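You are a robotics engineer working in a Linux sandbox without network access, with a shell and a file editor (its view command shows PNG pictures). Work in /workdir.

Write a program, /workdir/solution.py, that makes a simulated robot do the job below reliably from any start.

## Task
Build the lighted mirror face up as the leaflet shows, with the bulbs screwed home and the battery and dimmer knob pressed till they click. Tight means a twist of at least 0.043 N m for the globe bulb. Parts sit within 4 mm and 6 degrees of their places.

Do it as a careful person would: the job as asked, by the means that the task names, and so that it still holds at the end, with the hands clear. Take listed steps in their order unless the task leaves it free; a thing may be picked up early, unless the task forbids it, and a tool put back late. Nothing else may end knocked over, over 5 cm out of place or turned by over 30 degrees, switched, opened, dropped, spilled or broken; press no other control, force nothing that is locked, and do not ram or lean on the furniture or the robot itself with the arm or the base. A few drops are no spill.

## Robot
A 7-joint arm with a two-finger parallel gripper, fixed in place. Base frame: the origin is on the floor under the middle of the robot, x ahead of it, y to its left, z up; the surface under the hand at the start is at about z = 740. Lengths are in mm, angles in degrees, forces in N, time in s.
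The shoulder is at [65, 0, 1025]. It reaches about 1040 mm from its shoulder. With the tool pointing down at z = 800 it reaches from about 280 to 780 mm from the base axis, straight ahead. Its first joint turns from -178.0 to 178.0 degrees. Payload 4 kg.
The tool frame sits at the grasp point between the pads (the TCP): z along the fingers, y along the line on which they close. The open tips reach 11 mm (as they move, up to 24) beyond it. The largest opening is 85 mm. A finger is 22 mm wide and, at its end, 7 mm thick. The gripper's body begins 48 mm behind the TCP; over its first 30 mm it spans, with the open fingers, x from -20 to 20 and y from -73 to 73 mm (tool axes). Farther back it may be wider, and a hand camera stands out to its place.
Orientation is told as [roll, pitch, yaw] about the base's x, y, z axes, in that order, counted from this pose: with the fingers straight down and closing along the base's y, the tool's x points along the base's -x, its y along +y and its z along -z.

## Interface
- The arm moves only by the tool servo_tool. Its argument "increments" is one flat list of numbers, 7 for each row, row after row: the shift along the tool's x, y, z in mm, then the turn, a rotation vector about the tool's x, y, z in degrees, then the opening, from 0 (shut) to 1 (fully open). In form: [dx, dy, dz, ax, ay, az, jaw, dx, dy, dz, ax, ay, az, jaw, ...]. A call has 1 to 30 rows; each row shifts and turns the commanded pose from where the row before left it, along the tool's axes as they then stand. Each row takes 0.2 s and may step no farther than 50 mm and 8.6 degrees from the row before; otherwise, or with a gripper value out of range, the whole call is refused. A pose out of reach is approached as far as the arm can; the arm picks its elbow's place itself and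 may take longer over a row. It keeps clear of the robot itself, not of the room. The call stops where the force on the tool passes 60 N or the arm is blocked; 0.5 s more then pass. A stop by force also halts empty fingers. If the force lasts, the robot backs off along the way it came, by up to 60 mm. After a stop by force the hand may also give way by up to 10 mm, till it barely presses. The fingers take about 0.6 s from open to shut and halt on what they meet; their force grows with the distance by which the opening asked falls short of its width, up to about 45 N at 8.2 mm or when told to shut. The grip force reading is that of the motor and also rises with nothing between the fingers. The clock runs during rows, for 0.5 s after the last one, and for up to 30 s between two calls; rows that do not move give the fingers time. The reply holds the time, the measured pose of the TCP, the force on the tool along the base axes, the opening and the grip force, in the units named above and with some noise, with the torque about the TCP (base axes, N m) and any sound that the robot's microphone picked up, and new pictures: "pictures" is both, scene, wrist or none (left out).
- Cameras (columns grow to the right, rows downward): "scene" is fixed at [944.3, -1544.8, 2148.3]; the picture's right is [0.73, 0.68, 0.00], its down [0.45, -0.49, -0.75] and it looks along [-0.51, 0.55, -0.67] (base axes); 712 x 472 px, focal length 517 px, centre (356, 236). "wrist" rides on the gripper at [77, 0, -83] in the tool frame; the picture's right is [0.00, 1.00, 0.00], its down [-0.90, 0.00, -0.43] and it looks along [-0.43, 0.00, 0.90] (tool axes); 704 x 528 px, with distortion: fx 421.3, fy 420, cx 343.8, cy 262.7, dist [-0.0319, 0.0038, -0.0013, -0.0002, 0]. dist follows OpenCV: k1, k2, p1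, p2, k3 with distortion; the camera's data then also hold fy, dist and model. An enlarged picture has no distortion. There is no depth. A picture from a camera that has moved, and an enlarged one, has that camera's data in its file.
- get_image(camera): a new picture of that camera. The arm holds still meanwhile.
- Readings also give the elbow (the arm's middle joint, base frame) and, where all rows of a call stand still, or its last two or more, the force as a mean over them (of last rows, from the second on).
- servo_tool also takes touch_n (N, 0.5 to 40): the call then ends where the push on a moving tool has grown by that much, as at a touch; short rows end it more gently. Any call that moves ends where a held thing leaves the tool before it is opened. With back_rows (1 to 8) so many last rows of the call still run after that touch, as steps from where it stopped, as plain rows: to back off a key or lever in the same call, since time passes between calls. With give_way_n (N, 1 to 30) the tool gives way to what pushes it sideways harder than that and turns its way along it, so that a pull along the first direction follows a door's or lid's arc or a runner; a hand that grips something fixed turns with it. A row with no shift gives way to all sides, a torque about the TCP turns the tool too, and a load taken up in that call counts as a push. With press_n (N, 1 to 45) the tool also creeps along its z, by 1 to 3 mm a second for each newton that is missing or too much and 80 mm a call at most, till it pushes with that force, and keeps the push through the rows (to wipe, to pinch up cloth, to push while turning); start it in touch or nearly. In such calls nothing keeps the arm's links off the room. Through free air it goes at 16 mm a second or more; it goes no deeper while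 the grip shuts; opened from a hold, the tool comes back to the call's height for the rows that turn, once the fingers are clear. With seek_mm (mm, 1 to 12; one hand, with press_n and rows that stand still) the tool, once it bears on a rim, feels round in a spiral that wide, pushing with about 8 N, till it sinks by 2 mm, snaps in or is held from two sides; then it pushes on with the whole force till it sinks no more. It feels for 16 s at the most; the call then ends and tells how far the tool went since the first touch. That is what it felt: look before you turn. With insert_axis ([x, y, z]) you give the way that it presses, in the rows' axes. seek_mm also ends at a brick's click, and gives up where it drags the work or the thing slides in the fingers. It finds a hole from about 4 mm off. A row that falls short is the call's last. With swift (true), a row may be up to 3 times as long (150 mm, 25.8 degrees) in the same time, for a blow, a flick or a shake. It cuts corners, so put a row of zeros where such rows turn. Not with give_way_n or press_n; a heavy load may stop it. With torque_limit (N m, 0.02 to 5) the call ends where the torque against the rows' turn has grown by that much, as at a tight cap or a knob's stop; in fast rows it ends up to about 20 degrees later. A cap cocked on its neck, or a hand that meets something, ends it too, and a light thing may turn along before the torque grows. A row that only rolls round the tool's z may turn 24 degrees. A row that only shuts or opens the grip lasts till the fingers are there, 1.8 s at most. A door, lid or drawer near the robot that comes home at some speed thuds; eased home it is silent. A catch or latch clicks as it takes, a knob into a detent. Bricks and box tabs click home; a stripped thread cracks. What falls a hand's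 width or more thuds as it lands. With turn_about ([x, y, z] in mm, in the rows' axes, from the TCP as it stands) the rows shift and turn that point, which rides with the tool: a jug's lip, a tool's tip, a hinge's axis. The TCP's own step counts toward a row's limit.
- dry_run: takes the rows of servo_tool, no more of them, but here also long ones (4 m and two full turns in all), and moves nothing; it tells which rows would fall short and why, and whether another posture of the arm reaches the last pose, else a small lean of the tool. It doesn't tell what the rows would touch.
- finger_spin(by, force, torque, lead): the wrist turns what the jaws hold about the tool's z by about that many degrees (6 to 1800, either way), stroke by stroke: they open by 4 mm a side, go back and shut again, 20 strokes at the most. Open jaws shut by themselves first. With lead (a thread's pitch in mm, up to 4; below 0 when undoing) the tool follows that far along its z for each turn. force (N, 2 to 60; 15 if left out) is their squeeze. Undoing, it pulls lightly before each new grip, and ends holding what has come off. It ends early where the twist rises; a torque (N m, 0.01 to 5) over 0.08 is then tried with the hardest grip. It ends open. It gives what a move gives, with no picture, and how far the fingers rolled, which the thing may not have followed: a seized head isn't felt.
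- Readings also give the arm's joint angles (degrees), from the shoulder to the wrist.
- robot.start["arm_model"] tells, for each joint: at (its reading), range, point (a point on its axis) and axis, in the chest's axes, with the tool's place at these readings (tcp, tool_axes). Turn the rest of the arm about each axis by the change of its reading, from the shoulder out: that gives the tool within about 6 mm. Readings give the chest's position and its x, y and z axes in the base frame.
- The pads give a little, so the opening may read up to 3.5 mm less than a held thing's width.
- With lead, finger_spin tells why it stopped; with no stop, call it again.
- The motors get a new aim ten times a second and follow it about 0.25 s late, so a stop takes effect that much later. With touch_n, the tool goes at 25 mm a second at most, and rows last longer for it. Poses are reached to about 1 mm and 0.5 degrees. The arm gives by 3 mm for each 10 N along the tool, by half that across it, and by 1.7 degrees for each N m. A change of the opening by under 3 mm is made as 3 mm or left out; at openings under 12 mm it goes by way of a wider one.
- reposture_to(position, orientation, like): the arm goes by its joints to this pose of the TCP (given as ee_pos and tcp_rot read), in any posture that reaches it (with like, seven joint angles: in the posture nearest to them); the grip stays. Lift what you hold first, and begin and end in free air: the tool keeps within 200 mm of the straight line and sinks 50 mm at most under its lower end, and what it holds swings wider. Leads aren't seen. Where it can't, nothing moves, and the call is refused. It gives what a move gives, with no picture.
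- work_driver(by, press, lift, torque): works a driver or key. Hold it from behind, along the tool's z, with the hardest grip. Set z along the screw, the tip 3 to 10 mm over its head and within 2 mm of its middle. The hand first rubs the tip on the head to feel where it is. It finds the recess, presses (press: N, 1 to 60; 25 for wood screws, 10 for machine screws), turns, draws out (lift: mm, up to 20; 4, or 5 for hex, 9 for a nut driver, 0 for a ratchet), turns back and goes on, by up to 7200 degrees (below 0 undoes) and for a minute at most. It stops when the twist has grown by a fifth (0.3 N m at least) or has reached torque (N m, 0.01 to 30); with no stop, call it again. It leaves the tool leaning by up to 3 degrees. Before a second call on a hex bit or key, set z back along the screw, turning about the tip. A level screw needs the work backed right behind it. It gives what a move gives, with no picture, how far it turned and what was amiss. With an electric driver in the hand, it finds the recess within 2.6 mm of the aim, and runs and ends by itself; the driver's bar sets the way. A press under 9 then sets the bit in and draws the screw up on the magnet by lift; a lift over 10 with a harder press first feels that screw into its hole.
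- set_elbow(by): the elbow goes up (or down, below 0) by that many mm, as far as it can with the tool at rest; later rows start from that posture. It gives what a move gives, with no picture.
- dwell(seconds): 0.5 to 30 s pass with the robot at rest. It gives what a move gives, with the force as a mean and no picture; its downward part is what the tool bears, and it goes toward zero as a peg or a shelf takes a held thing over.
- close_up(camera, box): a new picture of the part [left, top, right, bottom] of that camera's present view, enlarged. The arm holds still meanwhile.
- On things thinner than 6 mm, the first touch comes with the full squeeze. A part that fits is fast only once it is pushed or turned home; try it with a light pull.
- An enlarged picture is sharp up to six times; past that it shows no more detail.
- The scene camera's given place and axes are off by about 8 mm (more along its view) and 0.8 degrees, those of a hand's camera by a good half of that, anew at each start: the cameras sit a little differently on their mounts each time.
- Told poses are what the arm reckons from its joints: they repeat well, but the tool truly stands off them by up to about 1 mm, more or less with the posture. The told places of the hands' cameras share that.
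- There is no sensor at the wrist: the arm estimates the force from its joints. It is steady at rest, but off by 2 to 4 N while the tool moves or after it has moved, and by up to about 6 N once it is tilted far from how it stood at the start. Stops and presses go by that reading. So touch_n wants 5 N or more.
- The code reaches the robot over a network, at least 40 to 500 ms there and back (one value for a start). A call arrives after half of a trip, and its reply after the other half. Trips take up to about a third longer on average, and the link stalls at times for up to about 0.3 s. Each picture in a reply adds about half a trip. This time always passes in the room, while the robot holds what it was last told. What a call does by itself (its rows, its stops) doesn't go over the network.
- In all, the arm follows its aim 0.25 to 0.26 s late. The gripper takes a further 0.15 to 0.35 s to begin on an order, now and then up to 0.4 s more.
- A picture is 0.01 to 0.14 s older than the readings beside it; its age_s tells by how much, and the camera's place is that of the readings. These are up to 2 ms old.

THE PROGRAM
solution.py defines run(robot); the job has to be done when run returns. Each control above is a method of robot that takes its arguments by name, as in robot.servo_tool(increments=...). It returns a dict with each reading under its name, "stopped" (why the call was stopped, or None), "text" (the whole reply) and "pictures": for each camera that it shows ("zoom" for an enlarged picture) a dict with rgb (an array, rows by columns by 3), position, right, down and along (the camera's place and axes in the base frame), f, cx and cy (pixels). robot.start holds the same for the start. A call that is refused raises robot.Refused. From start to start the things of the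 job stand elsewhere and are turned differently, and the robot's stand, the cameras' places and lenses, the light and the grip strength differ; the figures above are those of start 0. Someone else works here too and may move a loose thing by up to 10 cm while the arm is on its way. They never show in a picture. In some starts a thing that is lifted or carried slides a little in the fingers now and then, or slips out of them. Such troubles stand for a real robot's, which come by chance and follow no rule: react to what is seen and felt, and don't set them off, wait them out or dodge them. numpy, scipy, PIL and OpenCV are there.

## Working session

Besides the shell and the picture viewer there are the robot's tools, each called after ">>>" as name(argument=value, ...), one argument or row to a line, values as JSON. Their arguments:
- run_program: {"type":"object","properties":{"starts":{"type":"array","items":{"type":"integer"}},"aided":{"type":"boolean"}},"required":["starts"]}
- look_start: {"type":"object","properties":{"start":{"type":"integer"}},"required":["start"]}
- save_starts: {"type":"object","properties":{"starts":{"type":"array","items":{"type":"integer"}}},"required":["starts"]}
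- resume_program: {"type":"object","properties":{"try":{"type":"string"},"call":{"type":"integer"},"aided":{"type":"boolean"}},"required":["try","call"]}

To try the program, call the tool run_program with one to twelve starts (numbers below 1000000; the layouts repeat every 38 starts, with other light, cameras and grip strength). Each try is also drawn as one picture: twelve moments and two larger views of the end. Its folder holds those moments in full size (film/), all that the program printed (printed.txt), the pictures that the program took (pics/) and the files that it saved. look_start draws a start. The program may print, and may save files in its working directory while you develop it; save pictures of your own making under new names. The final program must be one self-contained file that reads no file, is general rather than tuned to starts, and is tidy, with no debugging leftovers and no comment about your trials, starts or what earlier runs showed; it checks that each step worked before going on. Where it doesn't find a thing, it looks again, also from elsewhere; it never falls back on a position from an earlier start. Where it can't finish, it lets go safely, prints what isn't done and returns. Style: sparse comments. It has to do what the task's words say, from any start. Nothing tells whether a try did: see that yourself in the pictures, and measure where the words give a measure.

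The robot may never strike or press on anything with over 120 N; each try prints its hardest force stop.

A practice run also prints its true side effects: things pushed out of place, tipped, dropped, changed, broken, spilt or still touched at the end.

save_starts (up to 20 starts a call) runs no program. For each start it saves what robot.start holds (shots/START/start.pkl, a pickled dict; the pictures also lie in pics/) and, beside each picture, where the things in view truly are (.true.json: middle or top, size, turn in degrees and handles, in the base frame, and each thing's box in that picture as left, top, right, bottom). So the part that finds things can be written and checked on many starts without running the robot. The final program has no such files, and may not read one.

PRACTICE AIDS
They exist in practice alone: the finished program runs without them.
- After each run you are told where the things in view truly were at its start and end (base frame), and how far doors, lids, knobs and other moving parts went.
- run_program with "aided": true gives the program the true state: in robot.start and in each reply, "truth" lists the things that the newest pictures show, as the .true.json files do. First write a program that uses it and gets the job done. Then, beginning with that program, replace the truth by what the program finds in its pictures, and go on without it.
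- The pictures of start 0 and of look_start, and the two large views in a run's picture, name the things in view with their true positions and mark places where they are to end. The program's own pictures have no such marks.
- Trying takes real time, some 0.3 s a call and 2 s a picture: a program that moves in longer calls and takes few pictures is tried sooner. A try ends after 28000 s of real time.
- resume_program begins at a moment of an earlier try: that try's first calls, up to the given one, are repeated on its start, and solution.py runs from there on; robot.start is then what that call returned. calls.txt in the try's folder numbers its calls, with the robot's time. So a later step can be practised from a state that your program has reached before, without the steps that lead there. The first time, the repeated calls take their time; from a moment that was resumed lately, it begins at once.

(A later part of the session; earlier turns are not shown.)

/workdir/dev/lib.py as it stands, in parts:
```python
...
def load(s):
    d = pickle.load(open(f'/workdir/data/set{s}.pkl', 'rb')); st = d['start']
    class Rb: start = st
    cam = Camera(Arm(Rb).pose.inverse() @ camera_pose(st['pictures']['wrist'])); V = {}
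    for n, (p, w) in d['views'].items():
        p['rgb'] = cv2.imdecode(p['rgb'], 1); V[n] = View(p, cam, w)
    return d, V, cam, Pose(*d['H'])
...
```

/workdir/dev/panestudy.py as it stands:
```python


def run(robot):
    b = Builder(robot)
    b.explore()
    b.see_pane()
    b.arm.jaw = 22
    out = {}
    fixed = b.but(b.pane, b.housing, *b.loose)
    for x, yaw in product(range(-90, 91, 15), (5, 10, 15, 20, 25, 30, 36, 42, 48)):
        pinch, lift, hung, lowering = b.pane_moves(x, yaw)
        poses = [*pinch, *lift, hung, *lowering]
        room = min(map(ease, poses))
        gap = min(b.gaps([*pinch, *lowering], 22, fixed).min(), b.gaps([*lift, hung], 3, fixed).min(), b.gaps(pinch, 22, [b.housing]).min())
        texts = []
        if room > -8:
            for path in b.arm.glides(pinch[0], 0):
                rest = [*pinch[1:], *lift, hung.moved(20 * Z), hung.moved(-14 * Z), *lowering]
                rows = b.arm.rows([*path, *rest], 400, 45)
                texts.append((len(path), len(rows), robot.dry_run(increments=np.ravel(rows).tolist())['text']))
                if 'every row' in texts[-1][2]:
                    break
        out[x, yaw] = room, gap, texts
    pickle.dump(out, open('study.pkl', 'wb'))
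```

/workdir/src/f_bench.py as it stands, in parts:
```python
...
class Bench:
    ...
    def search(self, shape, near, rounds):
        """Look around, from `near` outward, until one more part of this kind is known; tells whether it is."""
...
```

>>> run_program(
  starts=[20,22,31,32,35,28,12,15,1,17,29,16],
)

```text
start 20: the program ran to its end; ended at 90 s after 171 calls; force stops 0; side effects: none; picture: runs/031_start20/film.png
truly, at the start (base frame, mm): mirror housing middle [330.0, 400.0, 777.0], turned -45.0 degrees; mirror pane middle [103.0, 591.0, 771.0], turned -45.0 degrees; trim ring middle [205.0, 291.0, 753.0], turned -32.0 degrees; trim ring middle [465.0, 182.0, 753.0], turned 20.0 degrees; trim ring middle [507.0, 124.0, 753.0], turned -45.0 degrees; trim ring middle [385.0, 221.0, 753.0], turned -6.0 degrees; trim ring middle [387.0, 105.0, 753.0], turned -161.0 degrees; trim ring middle [501.0, 51.0, 753.0], turned -58.0 degrees; battery pack middle [275.0, 186.0, 754.0], turned 30.0 degrees; globe bulb middle [576.0, 85.0, 762.0], turned -73.0 degrees; globe bulb middle [510.0, 220.0, 775.0], turned -45.0 degrees; globe bulb middle [559.0, 170.0, 775.0], turned -45.0 degrees; globe bulb middle [530.0, 395.0, 756.0], turned 36.0 degrees; globe bulb middle [559.0, 269.0, 775.0], turned -45.0 degrees; globe bulb middle [660.0, 309.0, 756.0], turned -61.0 degrees
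truly, at the end (base frame, mm): mirror housing middle [330.0, 400.0, 777.0], turned -45.0 degrees; mirror pane middle [103.0, 591.0, 771.0], turned -45.0 degrees; trim ring middle [205.0, 291.0, 753.0], turned -32.0 degrees; trim ring middle [465.0, 182.0, 753.0], turned 20.0 degrees; trim ring middle [507.0, 124.0, 753.0], turned -45.0 degrees; trim ring middle [385.0, 221.0, 753.0], turned -6.0 degrees; trim ring middle [387.0, 105.0, 753.0], turned -161.0 degrees; trim ring middle [501.0, 51.0, 753.0], turned -58.0 degrees; battery pack middle [275.0, 186.0, 754.0], turned 30.0 degrees; globe bulb middle [576.0, 85.0, 762.0], turned -73.0 degrees; globe bulb middle [510.0, 220.0, 775.0], turned -45.0 degrees; globe bulb middle [559.0, 170.0, 775.0], turned -45.0 degrees; globe bulb middle [530.0, 395.0, 756.0], turned 36.0 degrees; globe bulb middle [559.0, 269.0, 775.0], turned -45.0 degrees; globe bulb middle [660.0, 309.0, 756.0], turned -61.0 degrees; black dimmer knob middle [70.0, 404.0, 754.0], turned -29.0 degrees

start 22: the program ran to its end; ended at 112 s after 136 calls; force stops 0; side effects: none; picture: runs/031_start22/film.png
truly, at the start (base frame, mm): mirror housing middle [365.0, 365.0, 777.0], turned -45.0 degrees; mirror pane middle [139.0, 556.0, 771.0], turned -45.0 degrees; trim ring middle [406.0, 41.0, 750.0], turned 153.0 degrees; trim ring middle [566.0, 33.0, 753.0], turned -152.0 degrees; trim ring middle [523.0, 86.0, 753.0], turned 53.0 degrees; trim ring middle [317.0, 128.0, 750.0], turned -129.0 degrees; trim ring middle [455.0, 163.0, 753.0], turned -46.0 degrees; trim ring middle [494.0, 40.0, 753.0], turned -45.0 degrees; battery pack middle [231.0, 288.0, 754.0], turned 41.0 degrees; globe bulb middle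 [355.0, 91.0, 756.0], turned 143.0 degrees; globe bulb middle [545.0, 185.0, 775.0], turned -45.0 degrees; globe bulb middle [595.0, 135.0, 775.0], turned -45.0 degrees; globe bulb middle [564.0, 315.0, 762.0], turned 160.0 degrees; globe bulb middle [595.0, 234.0, 775.0], turned -45.0 degrees; globe bulb middle [675.0, 162.0, 762.0], turned -152.0 degrees; black dimmer knob middle [108.0, 364.0, 754.0], turned -59.0 degrees
truly, at the end (base frame, mm): mirror housing middle [365.0, 365.0, 777.0], turned -45.0 degrees; mirror pane middle [139.0, 556.0, 771.0], turned -45.0 degrees; trim ring middle [406.0, 41.0, 750.0], turned 153.0 degrees; trim ring middle [566.0, 33.0, 753.0], turned -152.0 degrees; trim ring middle [523.0, 86.0, 753.0], turned 53.0 degrees; trim ring middle [317.0, 128.0, 750.0], turned -129.0 degrees; trim ring middle [455.0, 163.0, 753.0], turned -46.0 degrees; trim ring middle [494.0, 40.0, 753.0], turned -45.0 degrees; battery pack middle [231.0, 288.0, 754.0], turned 41.0 degrees; globe bulb middle [355.0, 91.0, 756.0], turned 143.0 degrees; globe bulb middle [545.0, 185.0, 775.0], turned -45.0 degrees; globe bulb middle [595.0, 135.0, 775.0], turned -45.0 degrees; globe bulb middle [564.0, 315.0, 762.0], turned 160.0 degrees; globe bulb middle [595.0, 234.0, 775.0], turned -45.0 degrees; globe bulb middle [675.0, 162.0, 762.0], turned -152.0 degrees; black dimmer knob middle [108.0, 364.0, 754.0], turned -59.0 degrees

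start 31: the program ran to its end; ended at 189 s after 228 calls; force stops 0; side effects: none; picture: runs/031_start31/film.png
truly, at the start (base frame, mm): mirror housing middle [294.0, 436.0, 777.0], turned -45.0 degrees; mirror pane middle [68.0, 626.0, 771.0], turned -45.0 degrees; trim ring middle [377.0, 65.0, 747.0], turned -153.0 degrees; trim ring middle [397.0, 224.0, 753.0], turned -121.0 degrees; trim ring middle [459.0, 177.0, 753.0], turned 130.0 degrees; trim ring middle [293.0, 167.0, 752.0], turned 158.0 degrees; trim ring middle [463.0, 70.0, 753.0], turned 0.0 degrees; trim ring middle [424.0, 111.0, 753.0], turned -45.0 degrees; battery pack middle [225.0, 293.0, 754.0], turned 170.0 degrees; globe bulb middle [425.0, 305.0, 775.0], turned -45.0 degrees; globe bulb middle [474.0, 255.0, 775.0], turned -45.0 degrees; globe bulb middle [611.0, 236.0, 766.0], turned -75.0 degrees; globe bulb middle [632.0, 300.0, 756.0], turned -87.0 degrees; globe bulb middle [520.0, 396.0, 756.0], turned 66.0 degrees; globe bulb middle [364.0, 160.0, 762.0], turned 116.0 degrees; black dimmer knob middle [118.0, 415.0, 754.0], turned 135.0 degrees
truly, at the end (base frame, mm): mirror housing middle [294.0, 436.0, 777.0], turned -45.0 degrees; mirror pane middle [68.0, 626.0, 771.0], turned -45.0 degrees; trim ring middle [377.0, 65.0, 747.0], turned -153.0 degrees; trim ring middle [397.0, 224.0, 753.0], turned -121.0 degrees; trim ring middle [459.0, 177.0, 753.0], turned 130.0 degrees; trim ring middle [293.0, 167.0, 752.0], turned 158.0 degrees; trim ring middle [463.0, 70.0, 753.0], turned 0.0 degrees; trim ring middle [424.0, 111.0, 753.0], turned -45.0 degrees; battery pack middle [225.0, 293.0, 754.0], turned 170.0 degrees; globe bulb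 middle [425.0, 305.0, 775.0], turned -45.0 degrees; globe bulb middle [474.0, 255.0, 775.0], turned -45.0 degrees; globe bulb middle [611.0, 236.0, 766.0], turned -75.0 degrees; globe bulb middle [632.0, 300.0, 756.0], turned -87.0 degrees; globe bulb middle [520.0, 396.0, 756.0], turned 66.0 degrees; globe bulb middle [364.0, 160.0, 762.0], turned 116.0 degrees; black dimmer knob middle [118.0, 415.0, 754.0], turned 135.0 degrees

start 32: the program ran to its end; ended at 138 s after 208 calls; force stops 0; side effects: none; picture: runs/031_start32/film.png
truly, at the start (base frame, mm): mirror housing middle [259.0, 471.0, 777.0], turned -45.0 degrees; mirror pane middle [33.0, 662.0, 771.0], turned -45.0 degrees; trim ring middle [340.0, 310.0, 753.0], turned 14.0 degrees; trim ring middle [388.0, 243.0, 753.0], turned -45.0 degrees; trim ring middle [436.0, 194.0, 753.0], turned -45.0 degrees; trim ring middle [331.0, 112.0, 747.0], turned -111.0 degrees; trim ring middle [313.0, 227.0, 753.0], turned -166.0 degrees; trim ring middle [388.0, 146.0, 753.0], turned -45.0 degrees; battery pack middle [172.0, 305.0, 754.0], turned -7.0 degrees; globe bulb middle [390.0, 340.0, 775.0], turned -45.0 degrees; globe bulb middle [439.0, 291.0, 775.0], turned -45.0 degrees; globe bulb middle [502.0, 205.0, 762.0], turned -133.0 degrees; globe bulb middle [580.0, 394.0, 756.0], turned 96.0 degrees; globe bulb middle [489.0, 340.0, 775.0], turned -45.0 degrees; globe bulb middle [538.0, 291.0, 775.0], turned -45.0 degrees; black dimmer knob middle [-14.0, 519.0, 754.0], turned 51.0 degrees
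truly, at the end (base frame, mm): mirror housing middle [259.0, 471.0, 777.0], turned -45.0 degrees; mirror pane middle [33.0, 662.0, 771.0], turned -45.0 degrees; trim ring middle [340.0, 310.0, 753.0], turned 14.0 degrees; trim ring middle [388.0, 243.0, 753.0], turned -45.0 degrees; trim ring middle [436.0, 194.0, 753.0], turned -45.0 degrees; trim ring middle [331.0, 112.0, 747.0], turned -111.0 degrees; trim ring middle [313.0, 227.0, 753.0], turned -166.0 degrees; trim ring middle [388.0, 146.0, 753.0], turned -45.0 degrees; battery pack middle [172.0, 305.0, 754.0], turned -7.0 degrees; globe bulb middle [390.0, 340.0, 775.0], turned -45.0 degrees; globe bulb middle [439.0, 291.0, 775.0], turned -45.0 degrees; globe bulb middle [502.0, 205.0, 762.0], turned -133.0 degrees; globe bulb middle [580.0, 394.0, 756.0], turned 96.0 degrees; globe bulb middle [489.0, 340.0, 775.0], turned -45.0 degrees; globe bulb middle [538.0, 291.0, 775.0], turned -45.0 degrees; black dimmer knob middle [-14.0, 519.0, 754.0], turned 51.0 degrees

start 35: the program ran to its end; ended at 82 s after 210 calls; force stops 0; side effects: none; picture: runs/031_start35/film.png
truly, at the start (base frame, mm): mirror housing middle [283.0, 450.0, 777.0], turned -46.0 degrees; mirror pane middle [61.0, 646.0, 771.0], turned -46.0 degrees; trim ring middle [376.0, 269.0, 753.0], turned 167.0 degrees; trim ring middle [407.0, 218.0, 753.0], turned -46.0 degrees; trim ring middle [454.0, 169.0, 753.0], turned -46.0 degrees; trim ring middle [304.0, 248.0, 753.0], turned 30.0 degrees; trim ring middle [358.0, 171.0, 753.0], turned -46.0 degrees; trim ring middle [405.0, 122.0, 753.0], turned -46.0 degrees; battery pack middle [190.0, 268.0, 753.0], turned -77.0 degrees; globe bulb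 middle [411.0, 316.0, 775.0], turned -46.0 degrees; globe bulb middle [525.0, 405.0, 756.0], turned 33.0 degrees; globe bulb middle [565.0, 220.0, 766.0], turned -118.0 degrees; globe bulb middle [635.0, 229.0, 762.0], turned -122.0 degrees; globe bulb middle [492.0, 115.0, 762.0], turned 4.0 degrees; globe bulb middle [572.0, 362.0, 756.0], turned 37.0 degrees; black dimmer knob middle [257.0, 273.0, 754.0], turned 152.0 degrees
truly, at the end (base frame, mm): mirror housing middle [283.0, 450.0, 777.0], turned -46.0 degrees; mirror pane middle [61.0, 646.0, 771.0], turned -46.0 degrees; trim ring middle [376.0, 269.0, 753.0], turned 167.0 degrees; trim ring middle [407.0, 218.0, 753.0], turned -46.0 degrees; trim ring middle [454.0, 169.0, 753.0], turned -46.0 degrees; trim ring middle [304.0, 248.0, 753.0], turned 30.0 degrees; trim ring middle [358.0, 171.0, 753.0], turned -46.0 degrees; trim ring middle [405.0, 122.0, 753.0], turned -46.0 degrees; battery pack middle [190.0, 268.0, 753.0], turned -77.0 degrees; globe bulb middle [411.0, 316.0, 775.0], turned -46.0 degrees; globe bulb middle [525.0, 405.0, 756.0], turned 33.0 degrees; globe bulb middle [565.0, 220.0, 766.0], turned -118.0 degrees; globe bulb middle [635.0, 229.0, 762.0], turned -122.0 degrees; globe bulb middle [492.0, 115.0, 762.0], turned 4.0 degrees; globe bulb middle [572.0, 362.0, 756.0], turned 37.0 degrees; black dimmer knob middle [257.0, 273.0, 754.0], turned 152.0 degrees

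start 28: the program ran to its end; ended at 103 s after 170 calls; force stops 0; side effects: none; picture: runs/031_start28/film.png
truly, at the start (base frame, mm): mirror housing middle [259.0, 542.0, 777.0], turned -45.0 degrees; mirror pane middle [33.0, 733.0, 771.0], turned -45.0 degrees; trim ring middle [299.0, 225.0, 751.0], turned -58.0 degrees; trim ring middle [459.0, 221.0, 753.0], turned -147.0 degrees; trim ring middle [421.0, 180.0, 753.0], turned -35.0 degrees; trim ring middle [269.0, 299.0, 753.0], turned 177.0 degrees; trim ring middle [362.0, 291.0, 753.0], turned -118.0 degrees; trim ring middle [418.0, 257.0, 753.0], turned 126.0 degrees; battery pack middle [97.0, 497.0, 754.0], turned 113.0 degrees; globe bulb middle [142.0, 399.0, 761.0], turned -134.0 degrees; globe bulb middle [439.0, 361.0, 775.0], turned -45.0 degrees; globe bulb middle [501.0, 265.0, 762.0], turned -137.0 degrees; globe bulb middle [596.0, 443.0, 756.0], turned -19.0 degrees; globe bulb middle [511.0, 439.0, 766.0], turned 34.0 degrees; globe bulb middle [573.0, 340.0, 762.0], turned -114.0 degrees; project board middle [234.0, 517.0, 755.0], turned -45.0 degrees
truly, at the end (base frame, mm): mirror housing middle [259.0, 542.0, 777.0], turned -45.0 degrees; mirror pane middle [33.0, 733.0, 771.0], turned -45.0 degrees; trim ring middle [299.0, 225.0, 751.0], turned -58.0 degrees; trim ring middle [459.0, 221.0, 753.0], turned -147.0 degrees; trim ring middle [421.0, 180.0, 753.0], turned -35.0 degrees; trim ring middle [269.0, 299.0, 753.0], turned 177.0 degrees; trim ring middle [362.0, 291.0, 753.0], turned -118.0 degrees; trim ring middle [418.0, 257.0, 753.0], turned 126.0 degrees; battery pack middle [97.0, 497.0, 754.0], turned 113.0 degrees; globe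 bulb middle [142.0, 399.0, 761.0], turned -134.0 degrees; globe bulb middle [439.0, 361.0, 775.0], turned -45.0 degrees; globe bulb middle [501.0, 265.0, 762.0], turned -137.0 degrees; globe bulb middle [596.0, 443.0, 756.0], turned -19.0 degrees; globe bulb middle [511.0, 439.0, 766.0], turned 34.0 degrees; globe bulb middle [573.0, 340.0, 762.0], turned -114.0 degrees; black dimmer knob middle [11.0, 550.0, 754.0], turned -19.0 degrees

start 12: the program ran to its end; ended at 87 s after 141 calls; force stops 0; side effects: none; picture: runs/031_start12/film.png
truly, at the start (base frame, mm): mirror housing middle [365.0, 436.0, 777.0], turned -45.0 degrees; mirror pane middle [139.0, 626.0, 771.0], turned -45.0 degrees; trim ring middle [200.0, 329.0, 751.0], turned 134.0 degrees; trim ring middle [448.0, 197.0, 753.0], turned 46.0 degrees; trim ring middle [425.0, 135.0, 753.0], turned -34.0 degrees; trim ring middle [646.0, 158.0, 753.0], turned 164.0 degrees; trim ring middle [548.0, 87.0, 753.0], turned 64.0 degrees; trim ring middle [473.0, 100.0, 753.0], turned -54.0 degrees; battery pack middle [331.0, 222.0, 754.0], turned 146.0 degrees; globe bulb middle [496.0, 305.0, 775.0], turned -45.0 degrees; globe bulb middle [545.0, 255.0, 775.0], turned -45.0 degrees; globe bulb middle [595.0, 206.0, 775.0], turned -45.0 degrees; globe bulb middle [545.0, 354.0, 775.0], turned -45.0 degrees; globe bulb middle [517.0, 172.0, 762.0], turned -49.0 degrees; globe bulb middle [579.0, 149.0, 762.0], turned 35.0 degrees; project board middle [340.0, 411.0, 755.0], turned -45.0 degrees
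truly, at the end (base frame, mm): mirror housing middle [365.0, 436.0, 777.0], turned -45.0 degrees; mirror pane middle [139.0, 626.0, 771.0], turned -45.0 degrees; trim ring middle [200.0, 329.0, 751.0], turned 134.0 degrees; trim ring middle [448.0, 197.0, 753.0], turned 46.0 degrees; trim ring middle [425.0, 135.0, 753.0], turned -34.0 degrees; trim ring middle [646.0, 158.0, 753.0], turned 164.0 degrees; trim ring middle [548.0, 87.0, 753.0], turned 64.0 degrees; trim ring middle [473.0, 100.0, 753.0], turned -54.0 degrees; battery pack middle [331.0, 222.0, 754.0], turned 146.0 degrees; globe bulb middle [496.0, 305.0, 775.0], turned -45.0 degrees; globe bulb middle [545.0, 255.0, 775.0], turned -45.0 degrees; globe bulb middle [595.0, 206.0, 775.0], turned -45.0 degrees; globe bulb middle [545.0, 354.0, 775.0], turned -45.0 degrees; globe bulb middle [517.0, 172.0, 762.0], turned -49.0 degrees; globe bulb middle [579.0, 149.0, 762.0], turned 35.0 degrees; black dimmer knob middle [27.0, 501.0, 752.0], turned 167.0 degrees

start 15: the program ran to its end; ended at 98 s after 167 calls; force stops 0; side effects: none; picture: runs/031_start15/film.png
truly, at the start (base frame, mm): mirror housing middle [259.0, 542.0, 777.0], turned -45.0 degrees; mirror pane middle [33.0, 733.0, 771.0], turned -45.0 degrees; trim ring middle [494.0, 211.0, 753.0], turned 0.0 degrees; trim ring middle [388.0, 313.0, 753.0], turned -45.0 degrees; trim ring middle [421.0, 233.0, 753.0], turned -71.0 degrees; trim ring middle [210.0, 305.0, 747.0], turned -151.0 degrees; trim ring middle [325.0, 246.0, 753.0], turned -30.0 degrees; trim ring middle [369.0, 188.0, 753.0], turned -154.0 degrees; battery pack middle [243.0, 363.0, 754.0], turned -53.0 degrees; globe bulb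 middle [390.0, 411.0, 775.0], turned -45.0 degrees; globe bulb middle [439.0, 361.0, 775.0], turned -45.0 degrees; globe bulb middle [568.0, 302.0, 762.0], turned -103.0 degrees; globe bulb middle [463.0, 490.0, 762.0], turned 140.0 degrees; globe bulb middle [549.0, 457.0, 756.0], turned 28.0 degrees; globe bulb middle [538.0, 361.0, 775.0], turned -45.0 degrees; black dimmer knob middle [137.0, 478.0, 754.0], turned 53.0 degrees
truly, at the end (base frame, mm): mirror housing middle [259.0, 542.0, 777.0], turned -45.0 degrees; mirror pane middle [33.0, 733.0, 771.0], turned -45.0 degrees; trim ring middle [494.0, 211.0, 753.0], turned 0.0 degrees; trim ring middle [388.0, 313.0, 753.0], turned -45.0 degrees; trim ring middle [421.0, 233.0, 753.0], turned -71.0 degrees; trim ring middle [210.0, 305.0, 747.0], turned -151.0 degrees; trim ring middle [325.0, 246.0, 753.0], turned -30.0 degrees; trim ring middle [369.0, 188.0, 753.0], turned -154.0 degrees; battery pack middle [243.0, 363.0, 754.0], turned -53.0 degrees; globe bulb middle [390.0, 411.0, 775.0], turned -45.0 degrees; globe bulb middle [439.0, 361.0, 775.0], turned -45.0 degrees; globe bulb middle [568.0, 302.0, 762.0], turned -103.0 degrees; globe bulb middle [463.0, 490.0, 762.0], turned 140.0 degrees; globe bulb middle [549.0, 457.0, 756.0], turned 28.0 degrees; globe bulb middle [538.0, 361.0, 775.0], turned -45.0 degrees; black dimmer knob middle [137.0, 478.0, 754.0], turned 53.0 degrees

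start 1: the program ran to its end; ended at 83 s after 163 calls; force stops 0; side effects: none; picture: runs/031_start1/film.png
truly, at the start (base frame, mm): mirror housing middle [330.0, 471.0, 777.0], turned -45.0 degrees; mirror pane middle [103.0, 662.0, 771.0], turned -45.0 degrees; trim ring middle [423.0, 283.0, 753.0], turned -57.0 degrees; trim ring middle [406.0, 211.0, 753.0], turned -158.0 degrees; trim ring middle [497.0, 202.0, 753.0], turned 126.0 degrees; trim ring middle [142.0, 411.0, 753.0], turned 89.0 degrees; trim ring middle [582.0, 187.0, 753.0], turned -147.0 degrees; trim ring middle [459.0, 146.0, 753.0], turned -45.0 degrees; battery pack middle [197.0, 337.0, 754.0], turned -131.0 degrees; globe bulb middle [358.0, 161.0, 757.0], turned 135.0 degrees; globe bulb middle [510.0, 291.0, 775.0], turned -45.0 degrees; globe bulb middle [510.0, 113.0, 762.0], turned -105.0 degrees; globe bulb middle [595.0, 469.0, 756.0], turned -171.0 degrees; globe bulb middle [559.0, 340.0, 775.0], turned -45.0 degrees; globe bulb middle [609.0, 291.0, 775.0], turned -45.0 degrees; black dimmer knob middle [273.0, 294.0, 754.0], turned -179.0 degrees
truly, at the end (base frame, mm): mirror housing middle [330.0, 471.0, 777.0], turned -45.0 degrees; mirror pane middle [103.0, 662.0, 771.0], turned -45.0 degrees; trim ring middle [423.0, 283.0, 753.0], turned -57.0 degrees; trim ring middle [406.0, 211.0, 753.0], turned -158.0 degrees; trim ring middle [497.0, 202.0, 753.0], turned 126.0 degrees; trim ring middle [142.0, 411.0, 753.0], turned 89.0 degrees; trim ring middle [582.0, 187.0, 753.0], turned -147.0 degrees; trim ring middle [459.0, 146.0, 753.0], turned -45.0 degrees; battery pack middle [197.0, 337.0, 754.0], turned -131.0 degrees;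 globe bulb middle [358.0, 161.0, 757.0], turned 135.0 degrees; globe bulb middle [510.0, 291.0, 775.0], turned -45.0 degrees; globe bulb middle [510.0, 113.0, 762.0], turned -105.0 degrees; globe bulb middle [595.0, 469.0, 756.0], turned -171.0 degrees; globe bulb middle [559.0, 340.0, 775.0], turned -45.0 degrees; globe bulb middle [609.0, 291.0, 775.0], turned -45.0 degrees; black dimmer knob middle [273.0, 294.0, 754.0], turned -179.0 degrees

start 17: the program ran to its end; ended at 113 s after 152 calls; force stops 0; side effects: none; picture: runs/031_start17/film.png
truly, at the start (base frame, mm): mirror housing middle [353.0, 427.0, 777.0], turned -45.0 degrees; mirror pane middle [128.0, 620.0, 771.0], turned -45.0 degrees; trim ring middle [273.0, 278.0, 753.0], turned 0.0 degrees; trim ring middle [516.0, 181.0, 753.0], turned 46.0 degrees; trim ring middle [561.0, 133.0, 753.0], turned 85.0 degrees; trim ring middle [357.0, 219.0, 753.0], turned -159.0 degrees; trim ring middle [428.0, 137.0, 753.0], turned 153.0 degrees; trim ring middle [475.0, 77.0, 753.0], turned -147.0 degrees; battery pack middle [191.0, 378.0, 754.0], turned -96.0 degrees; globe bulb middle [483.0, 296.0, 775.0], turned -45.0 degrees; globe bulb middle [532.0, 246.0, 775.0], turned -45.0 degrees; globe bulb middle [581.0, 196.0, 775.0], turned -45.0 degrees; globe bulb middle [689.0, 173.0, 762.0], turned -15.0 degrees; globe bulb middle [611.0, 371.0, 756.0], turned 7.0 degrees; globe bulb middle [668.0, 265.0, 762.0], turned -70.0 degrees; black dimmer knob middle [92.0, 444.0, 754.0], turned 144.0 degrees
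truly, at the end (base frame, mm): mirror housing middle [353.0, 427.0, 777.0], turned -45.0 degrees; mirror pane middle [128.0, 620.0, 771.0], turned -45.0 degrees; trim ring middle [273.0, 278.0, 753.0], turned 0.0 degrees; trim ring middle [516.0, 181.0, 753.0], turned 46.0 degrees; trim ring middle [561.0, 133.0, 753.0], turned 85.0 degrees; trim ring middle [357.0, 219.0, 753.0], turned -159.0 degrees; trim ring middle [428.0, 137.0, 753.0], turned 153.0 degrees; trim ring middle [475.0, 77.0, 753.0], turned -147.0 degrees; battery pack middle [191.0, 378.0, 754.0], turned -96.0 degrees; globe bulb middle [483.0, 296.0, 775.0], turned -45.0 degrees; globe bulb middle [532.0, 246.0, 775.0], turned -45.0 degrees; globe bulb middle [581.0, 196.0, 775.0], turned -45.0 degrees; globe bulb middle [689.0, 173.0, 762.0], turned -15.0 degrees; globe bulb middle [611.0, 371.0, 756.0], turned 7.0 degrees; globe bulb middle [668.0, 265.0, 762.0], turned -70.0 degrees; black dimmer knob middle [92.0, 444.0, 754.0], turned 144.0 degrees

start 29: the program ran to its end; ended at 87 s after 144 calls; force stops 0; side effects: none; picture: runs/031_start29/film.png
truly, at the start (base frame, mm): mirror housing middle [436.0, 436.0, 777.0], turned -45.0 degrees; mirror pane middle [209.0, 626.0, 771.0], turned -45.0 degrees; trim ring middle [517.0, 255.0, 753.0], turned -45.0 degrees; trim ring middle [544.0, 102.0, 753.0], turned 163.0 degrees; trim ring middle [613.0, 159.0, 753.0], turned -45.0 degrees; trim ring middle [434.0, 201.0, 753.0], turned -85.0 degrees; trim ring middle [491.0, 135.0, 753.0], turned 159.0 degrees; trim ring middle [588.0, 57.0, 753.0], turned 94.0 degrees; battery pack middle [235.0, 412.0, 754.0], turned -131.0 degrees; globe bulb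 middle [566.0, 305.0, 775.0], turned -45.0 degrees; globe bulb middle [616.0, 255.0, 775.0], turned -45.0 degrees; globe bulb middle [665.0, 206.0, 775.0], turned -45.0 degrees; globe bulb middle [738.0, 182.0, 762.0], turned -47.0 degrees; globe bulb middle [782.0, 283.0, 756.0], turned -111.0 degrees; globe bulb middle [715.0, 255.0, 775.0], turned -45.0 degrees; black dimmer knob middle [416.0, 275.0, 754.0], turned 37.0 degrees
truly, at the end (base frame, mm): mirror housing middle [436.0, 436.0, 777.0], turned -45.0 degrees; mirror pane middle [209.0, 626.0, 771.0], turned -45.0 degrees; trim ring middle [517.0, 255.0, 753.0], turned -45.0 degrees; trim ring middle [544.0, 102.0, 753.0], turned 163.0 degrees; trim ring middle [613.0, 159.0, 753.0], turned -45.0 degrees; trim ring middle [434.0, 201.0, 753.0], turned -85.0 degrees; trim ring middle [491.0, 135.0, 753.0], turned 159.0 degrees; trim ring middle [588.0, 57.0, 753.0], turned 94.0 degrees; battery pack middle [235.0, 412.0, 754.0], turned -131.0 degrees; globe bulb middle [566.0, 305.0, 775.0], turned -45.0 degrees; globe bulb middle [616.0, 255.0, 775.0], turned -45.0 degrees; globe bulb middle [665.0, 206.0, 775.0], turned -45.0 degrees; globe bulb middle [738.0, 182.0, 762.0], turned -47.0 degrees; globe bulb middle [782.0, 283.0, 756.0], turned -111.0 degrees; globe bulb middle [715.0, 255.0, 775.0], turned -45.0 degrees; black dimmer knob middle [416.0, 275.0, 754.0], turned 37.0 degrees

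start 16: the program ran to its end; ended at 151 s after 179 calls; force stops 0; side effects: none; picture: runs/031_start16/film.png
truly, at the start (base frame, mm): mirror housing middle [330.0, 612.0, 777.0], turned -45.0 degrees; mirror pane middle [103.0, 803.0, 771.0], turned -45.0 degrees; trim ring middle [395.0, 413.0, 753.0], turned -179.0 degrees; trim ring middle [459.0, 384.0, 753.0], turned -45.0 degrees; trim ring middle [507.0, 336.0, 753.0], turned -45.0 degrees; trim ring middle [326.0, 398.0, 753.0], turned -119.0 degrees; trim ring middle [356.0, 351.0, 753.0], turned 51.0 degrees; trim ring middle [488.0, 238.0, 753.0], turned 177.0 degrees; battery pack middle [243.0, 483.0, 754.0], turned -45.0 degrees; globe bulb middle [423.0, 436.0, 762.0], turned -116.0 degrees; globe bulb middle [510.0, 432.0, 775.0], turned -45.0 degrees; globe bulb middle [589.0, 340.0, 762.0], turned -124.0 degrees; globe bulb middle [510.0, 531.0, 775.0], turned -45.0 degrees; globe bulb middle [614.0, 579.0, 756.0], turned -55.0 degrees; globe bulb middle [656.0, 444.0, 761.0], turned 82.0 degrees; black dimmer knob middle [168.0, 519.0, 754.0], turned -16.0 degrees
truly, at the end (base frame, mm): mirror housing middle [330.0, 612.0, 777.0], turned -45.0 degrees; mirror pane middle [103.0, 803.0, 771.0], turned -45.0 degrees; trim ring middle [395.0, 413.0, 753.0], turned -179.0 degrees; trim ring middle [459.0, 384.0, 753.0], turned -45.0 degrees; trim ring middle [507.0, 336.0, 753.0], turned -45.0 degrees; trim ring middle [326.0, 398.0, 753.0], turned -119.0 degrees; trim ring middle [356.0, 351.0, 753.0], turned 51.0 degrees; trim ring middle [488.0, 238.0, 753.0], turned 177.0 degrees; battery pack middle [243.0, 483.0, 754.0], turned -45.0 degrees; globe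 bulb middle [423.0, 436.0, 762.0], turned -116.0 degrees; globe bulb middle [510.0, 432.0, 775.0], turned -45.0 degrees; globe bulb middle [589.0, 340.0, 762.0], turned -124.0 degrees; globe bulb middle [510.0, 531.0, 775.0], turned -45.0 degrees; globe bulb middle [614.0, 579.0, 756.0], turned -55.0 degrees; globe bulb middle [656.0, 444.0, 761.0], turned 82.0 degrees; black dimmer knob middle [168.0, 519.0, 754.0], turned -16.0 degrees
```

```bash
cd /workdir; cat > dev/studysum.py <<'EOF'
import pickle,sys,re,glob
run=sys.argv[1]; L=[]
for s in sys.argv[2:]:
    o=pickle.load(open(f'/workdir/runs/{run}_start{s}/study.pkl','rb')); lines=[f'layout {s}'.ljust(58)]
    xs=sorted({k[0] for k in o}); lines.append('    '+''.join(f'{x:4d}' for x in xs)+'  ')
    for yaw in sorted({k[1] for k in o}):
        l=f'{yaw:3d} '
        for x in xs:
            room,gap,T=o[x,yaw]
            if not T: c='.'
            elif 'every row' in T[-1][2]: c='OK' if room>0 else 'ok'
            else:
                best=max(T,key=lambda t:int(re.search(r'\(row (\d+)',t[2]).group(1))-t[0])
                row=int(re.search(r'\(row (\d+)',best[2]).group(1))-best[0]
                c=('b' if 'body' in best[2] else 'j' if 'joint' in best[2] else 'r' if 'reach' in best[2].split(';')[0] else '?')+str(max(row,0))
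            l+=(c+('!' if gap<-.5 else '')).rjust(4)
        lines.append(l+'  ')
    L.append(lines)
for i in range(0,len(L),3):
    for ls in zip(*L[i:i+3]): print(*ls)
EOF
python dev/studysum.py 031 20 22 31 32 35 28 12 15 1 17 29 16
```

```text
layout 20                                                  layout 22                                                  layout 31                                                 
     -90 -75 -60 -45 -30 -15   0  15  30  45  60  75  90        -90 -75 -60 -45 -30 -15   0  15  30  45  60  75  90        -90 -75 -60 -45 -30 -15   0  15  30  45  60  75  90  
  5    .   .   .   .   .   .   .   .   .   .   .   .   .     5    .   .   .   .   .   .   .   .   .   .   .   .   .     5   b3  b5  b5   .   .   .   .   .   .   .   .   .   .  
 10   b5  b5   .   .   .   .   .   .   .   .   .   .   .    10    .   .   .   .   .   .   .   .   .   .   .   .   .    10   b3  b3  b4  b5  b5   .   .   .   .   .   .   .   .  
 15   b3  b3  b5  b5   .   .   .   .   .   .   .   .   .    15   b5   .   .   .   .   .   .   .   .   .   .   .   .    15   b0  b3  b3  b3  b4  b4  b5   .   .   .   .   .   .  
 20   b0  b3  b4  b4  b5  b5   .   .   .   .   .   .   .    20   b4  b5  b5   .   .   .   .   .   .   .   .   .   .    20   b0  b0  b0  b0  b3  b3  b4  b4  b5  b5   .   .   .  
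 25   b0  b0  b3  b3  b4  b4  b5  b5  b5   .   .   .   .    25   b3  b4  b4  b5  b5   .   .   .   .   .   .   .   .    25   b0  b0  b0  b0  b0  b3  b3  b4  b4  b5  b5  b5   .  
 30  b0! b0!  b0  b3  b3  b3  b4  b5  b5  b5  b5   .   .    30  b3! b4!  b4  b4  b5  b5  b5  b5   .   .   .   .   .    30  b0! b0!  b0  b0  b0  b0  b3  b3  b4  b4  b4  b5  b5  
 36  b0! b0! b0! b0!  b0  b3  b3  b4  b4  OK  OK  OK  ok    36  b0! b3! b3! b3!  b4  OK  OK  OK  OK  b5   .   .   .    36  b0! b0! b0! b0!  b0  b0  b0  b0  b3  b3  b3  b4  OK  
 42  b0! b0! b0! b0! b0! b0!  b0  b3  b3  b4  OK  OK  OK    42  b0! b0! b0! b3! b3! b4!  b4  OK  OK  OK  OK  OK  ok    42   .!  .!  .! b0! b0! b0!  b0  b0  b0  b0  b3  b3  b4  
 48   .!  .! b0! b0! b0! b0! b0! b0! b3! b3! b4! OK! OK!    48  b0! b0! b0! b0! b0! b3! b4! b4! OK! OK! OK! OK! OK!    48   .!  .!  .!  .!  .! b0! b0! b0! b0! b0! b0! b0! b3!  
layout 32                                                  layout 35                                                  layout 28                                                 
     -90 -75 -60 -45 -30 -15   0  15  30  45  60  75  90        -90 -75 -60 -45 -30 -15   0  15  30  45  60  75  90        -90 -75 -60 -45 -30 -15   0  15  30  45  60  75  90  
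  5   b0  b3  b3  b5  b5  b5   .   .   .   .   .   .   .     5   b3  b3  b5  b5  b5   .   .   .   .   .   .   .   .     5   b3  b3  b3  OK  OK  OK  OK  OK  OK  OK  ok   .   .  
 10   b0  b0  b3  b3  b3  b4  b5  b5   .   .   .   .   .    10   b3  b3  b3  b5  b5  b5  b5   .   .   .   .   .   .    10   b0  b0  b0  b3  b3  OK  OK  OK  OK  OK  OK  OK  ok  
 15   b0  b0  b0  b0  b3  b3  b3  b3  b4  b5  b5   .   .    15   b0  b0  b3  b3  b4  b3  b3  b5  b5   .   .   .   .    15   b0  b0  b0  b0  b0  b3  OK  OK  OK  OK  OK  OK  OK  
 20   b0  b0  b0  b0  b0  b0  b3  b3  b4  b3  b4  b5  b5    20   b0  b0  b0  b1  b3  b3  b4  b4  b5  b5  b5  b5   .    20    .  b0  b0  b0  b0  b0  b4  b4  OK  OK  OK  OK  OK  
 25   b0  b0  b0  b0  b0  b0  b0  b0  b3  b3  b3  b4  b4    25   b0  b0  b0  b0  b0  b0  b3  b3  b4  b4  b5  b5  b5    25    .   .   .  b0  b0  j0  b0  b0  b4  b4  OK  OK  OK  
 30   .!  .!  b0  b0  b0  b0  b0  b0  b0  b1  b3  b3  b4    30  b0! b0!  b0  b0  b0  b0  b0  b3  b3  b4  b4  b4  b5    30   .!  .!   .   .   .  b0  b0  b0  b0  b0  b3  b4  OK  
 36   .!  .!  .!  .!  b0  b0  b0  b0  b0  b0  b0  b3  b3    36   .!  .! b0! b0!  b0  b0  b0  b0  b0  b3  b3  b4  b4    36   .!  .!  .!  .!   .   .   .   .  b0  b0  b0  b0  b3  
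 42   .!  .!  .!  .!  .!  .!  b0  b0  b0  b0  b0  b0  b0    42   .!  .!  .!  .!  .! b0!  b0  b0  b0  b0  b0  b3  b3    42   .!  .!  .!  .!  .!  .!   .   .   .   .  b0  b0  b0  
 48   .!  .!  .!  .!  .!  .!  .!  .! b0! b0! b0! b0! b0!    48   .!  .!  .!  .!  .!  .!  .! b0! b0! b0! b0! b0! b0!    48   .!  .!  .!  .!  .!  .!  .!  .!  .!  .!  .!  .! b0!  
layout 12                                                  layout 15                                                  layout 1                                                  
     -90 -75 -60 -45 -30 -15   0  15  30  45  60  75  90        -90 -75 -60 -45 -30 -15   0  15  30  45  60  75  90        -90 -75 -60 -45 -30 -15   0  15  30  45  60  75  90  
  5   ok   .   .   .   .   .   .   .   .   .   .   .   .     5   b0  b3  OK  OK  OK  OK  OK  OK  OK  OK  ok   .   .     5   OK  OK  OK  ok   .   .   .   .   .   .   .   .   .  
 10   OK  OK  ok   .   .   .   .   .   .   .   .   .   .    10   b0  b0  b0  OK  OK  OK  OK  OK  OK  OK  OK  OK  ok    10   OK  OK  OK  OK  OK  ok  ok   .   .   .   .   .   .  
 15   OK  OK  OK  OK  ok  ok   .   .   .   .   .   .   .    15   b0  b0  b0  b0  b4  OK  OK  OK  OK  OK  OK  OK  OK    15   OK  OK  OK  OK  OK  OK  OK  OK  ok   .   .   .   .  
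 20   OK  OK  OK  OK  OK  OK  OK  ok   .   .   .   .   .    20    .  b0  b0  b0  b0  b0  b3  b4  OK  OK  OK  OK  OK    20   b4  OK  OK  OK  OK  OK  OK  OK  OK  OK  ok  ok   .  
 25   OK  OK  OK  OK  OK  OK  OK  OK  OK  ok  ok   .   .    25    .   .   .  b0  b0  b0  b0  b0  b3  b4  OK  OK  OK    25   b0  b0  b4  b4  OK  OK  OK  OK  OK  OK  OK  OK  OK  
 30  b3! b4!  OK  OK  OK  OK  OK  OK  OK  OK  OK  OK  ok    30   .!   .   .   .   .  b0  b0  b0  b0  b0  b3  b4  OK    30  b0! b0!  b0  b1  b4  b4  OK  OK  OK  OK  OK  OK  OK  
 36  b0! b0! b3! b4!  b4  OK  OK  OK  OK  OK  OK  OK  OK    36   .!  .!  .!  .!   .   .   .   .  b0  b0  b0  b0  b3    36   .! b0! b0! b0!  b0  b0  b3  b4  OK  OK  OK  OK  OK  
 42  b0! b0! b0! b0! b0! b4!  OK  OK  OK  OK  OK  OK  OK    42   .!  .!  .!  .!  .!  .!   .   .   .   .  b0  b0  b0    42   .!  .!  .! b0! b0! b0!  b0  b0  b3  b4  OK  OK  OK  
 48   .!  .! b0! b0! b0! b0! b0! b4! OK! OK! OK! OK! OK!    48   .!  .!  .!  .!  .!  .!  .!  .!  .!  .!  .!  .! b0!    48   .!  .!  .!  .!  .!  .! b0! b0! b0! b0! b3! OK! OK!  
layout 17                                                  layout 29                                                  layout 16                                                 
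     -90 -75 -60 -45 -30 -15   0  15  30  45  60  75  90        -90 -75 -60 -45 -30 -15   0  15  30  45  60  75  90        -90 -75 -60 -45 -30 -15   0  15  30  45  60  75  90  
  5   b5   .   .   .   .   .   .   .   .   .   .   .   .     5    .   .   .   .   .   .   .   .   .   .   .   .   .     5   OK  OK  OK  OK  OK  OK  OK  OK  OK  OK  OK  OK  OK  
 10   b5  b5  b5   .   .   .   .   .   .   .   .   .   .    10   OK  ok  ok   .   .   .   .   .   .   .   .   .   .    10   b0  b3  OK  OK  OK  OK  OK  OK  OK  OK  OK  OK  OK  
 15   OK  OK  b5  b5  b5   .   .   .   .   .   .   .   .    15   OK  OK  OK  OK  ok   .   .   .   .   .   .   .   .    15    .  b0  j0  b3  OK  OK  OK  OK  OK  OK  OK  OK  OK  
 20   OK  OK  OK  OK  OK  OK  OK  ok   .   .   .   .   .    20   OK  OK  OK  OK  OK  OK  ok  ok   .   .   .   .   .    20    .   .   .  b0  b0  OK  OK  OK  OK  OK  OK  OK  OK  
 25   b4  b4  OK  OK  OK  OK  OK  OK  OK  ok   .   .   .    25   OK  OK  OK  OK  OK  OK  OK  OK  OK  ok  ok   .   .    25    .   .   .   .   .  b0  b1  OK  OK  OK  OK  OK  OK  
 30  b0!  b3  b4  b4  OK  OK  OK  OK  OK  OK  OK  OK  ok    30  OK! OK!  OK  OK  OK  OK  OK  OK  OK  OK  OK  OK  ok    30   .!  .!   .   .   .   .   .  b0  b1  OK  OK  OK  OK  
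 36  b0! b0! b0! b3!  b4  b4  OK  OK  OK  OK  OK  OK  OK    36  OK! OK! OK! OK!  OK  OK  OK  OK  OK  OK  OK  OK  OK    36   .!  .!  .!  .!   .   .   .   .   .   .  b0  OK  OK  
 42  b0! b0! b0! b0! b0! b3!  b4  OK  OK  OK  OK  OK  OK    42  b0! OK! OK! OK! OK! OK!  OK  OK  OK  OK  OK  OK  OK    42   .!  .!  .!  .!  .!  .!   .   .   .   .   .   .  b0  
 48   .!  .! b0! b0! b0! b0! b0! b0! b4! OK! OK! OK! OK!    48  b0! b0! OK! OK! OK! OK! OK! OK! OK! OK! OK! OK! OK!    48   .!  .!  .!  .!  .!  .!  .!  .!  .!  .!  .!  .!  .!  
```

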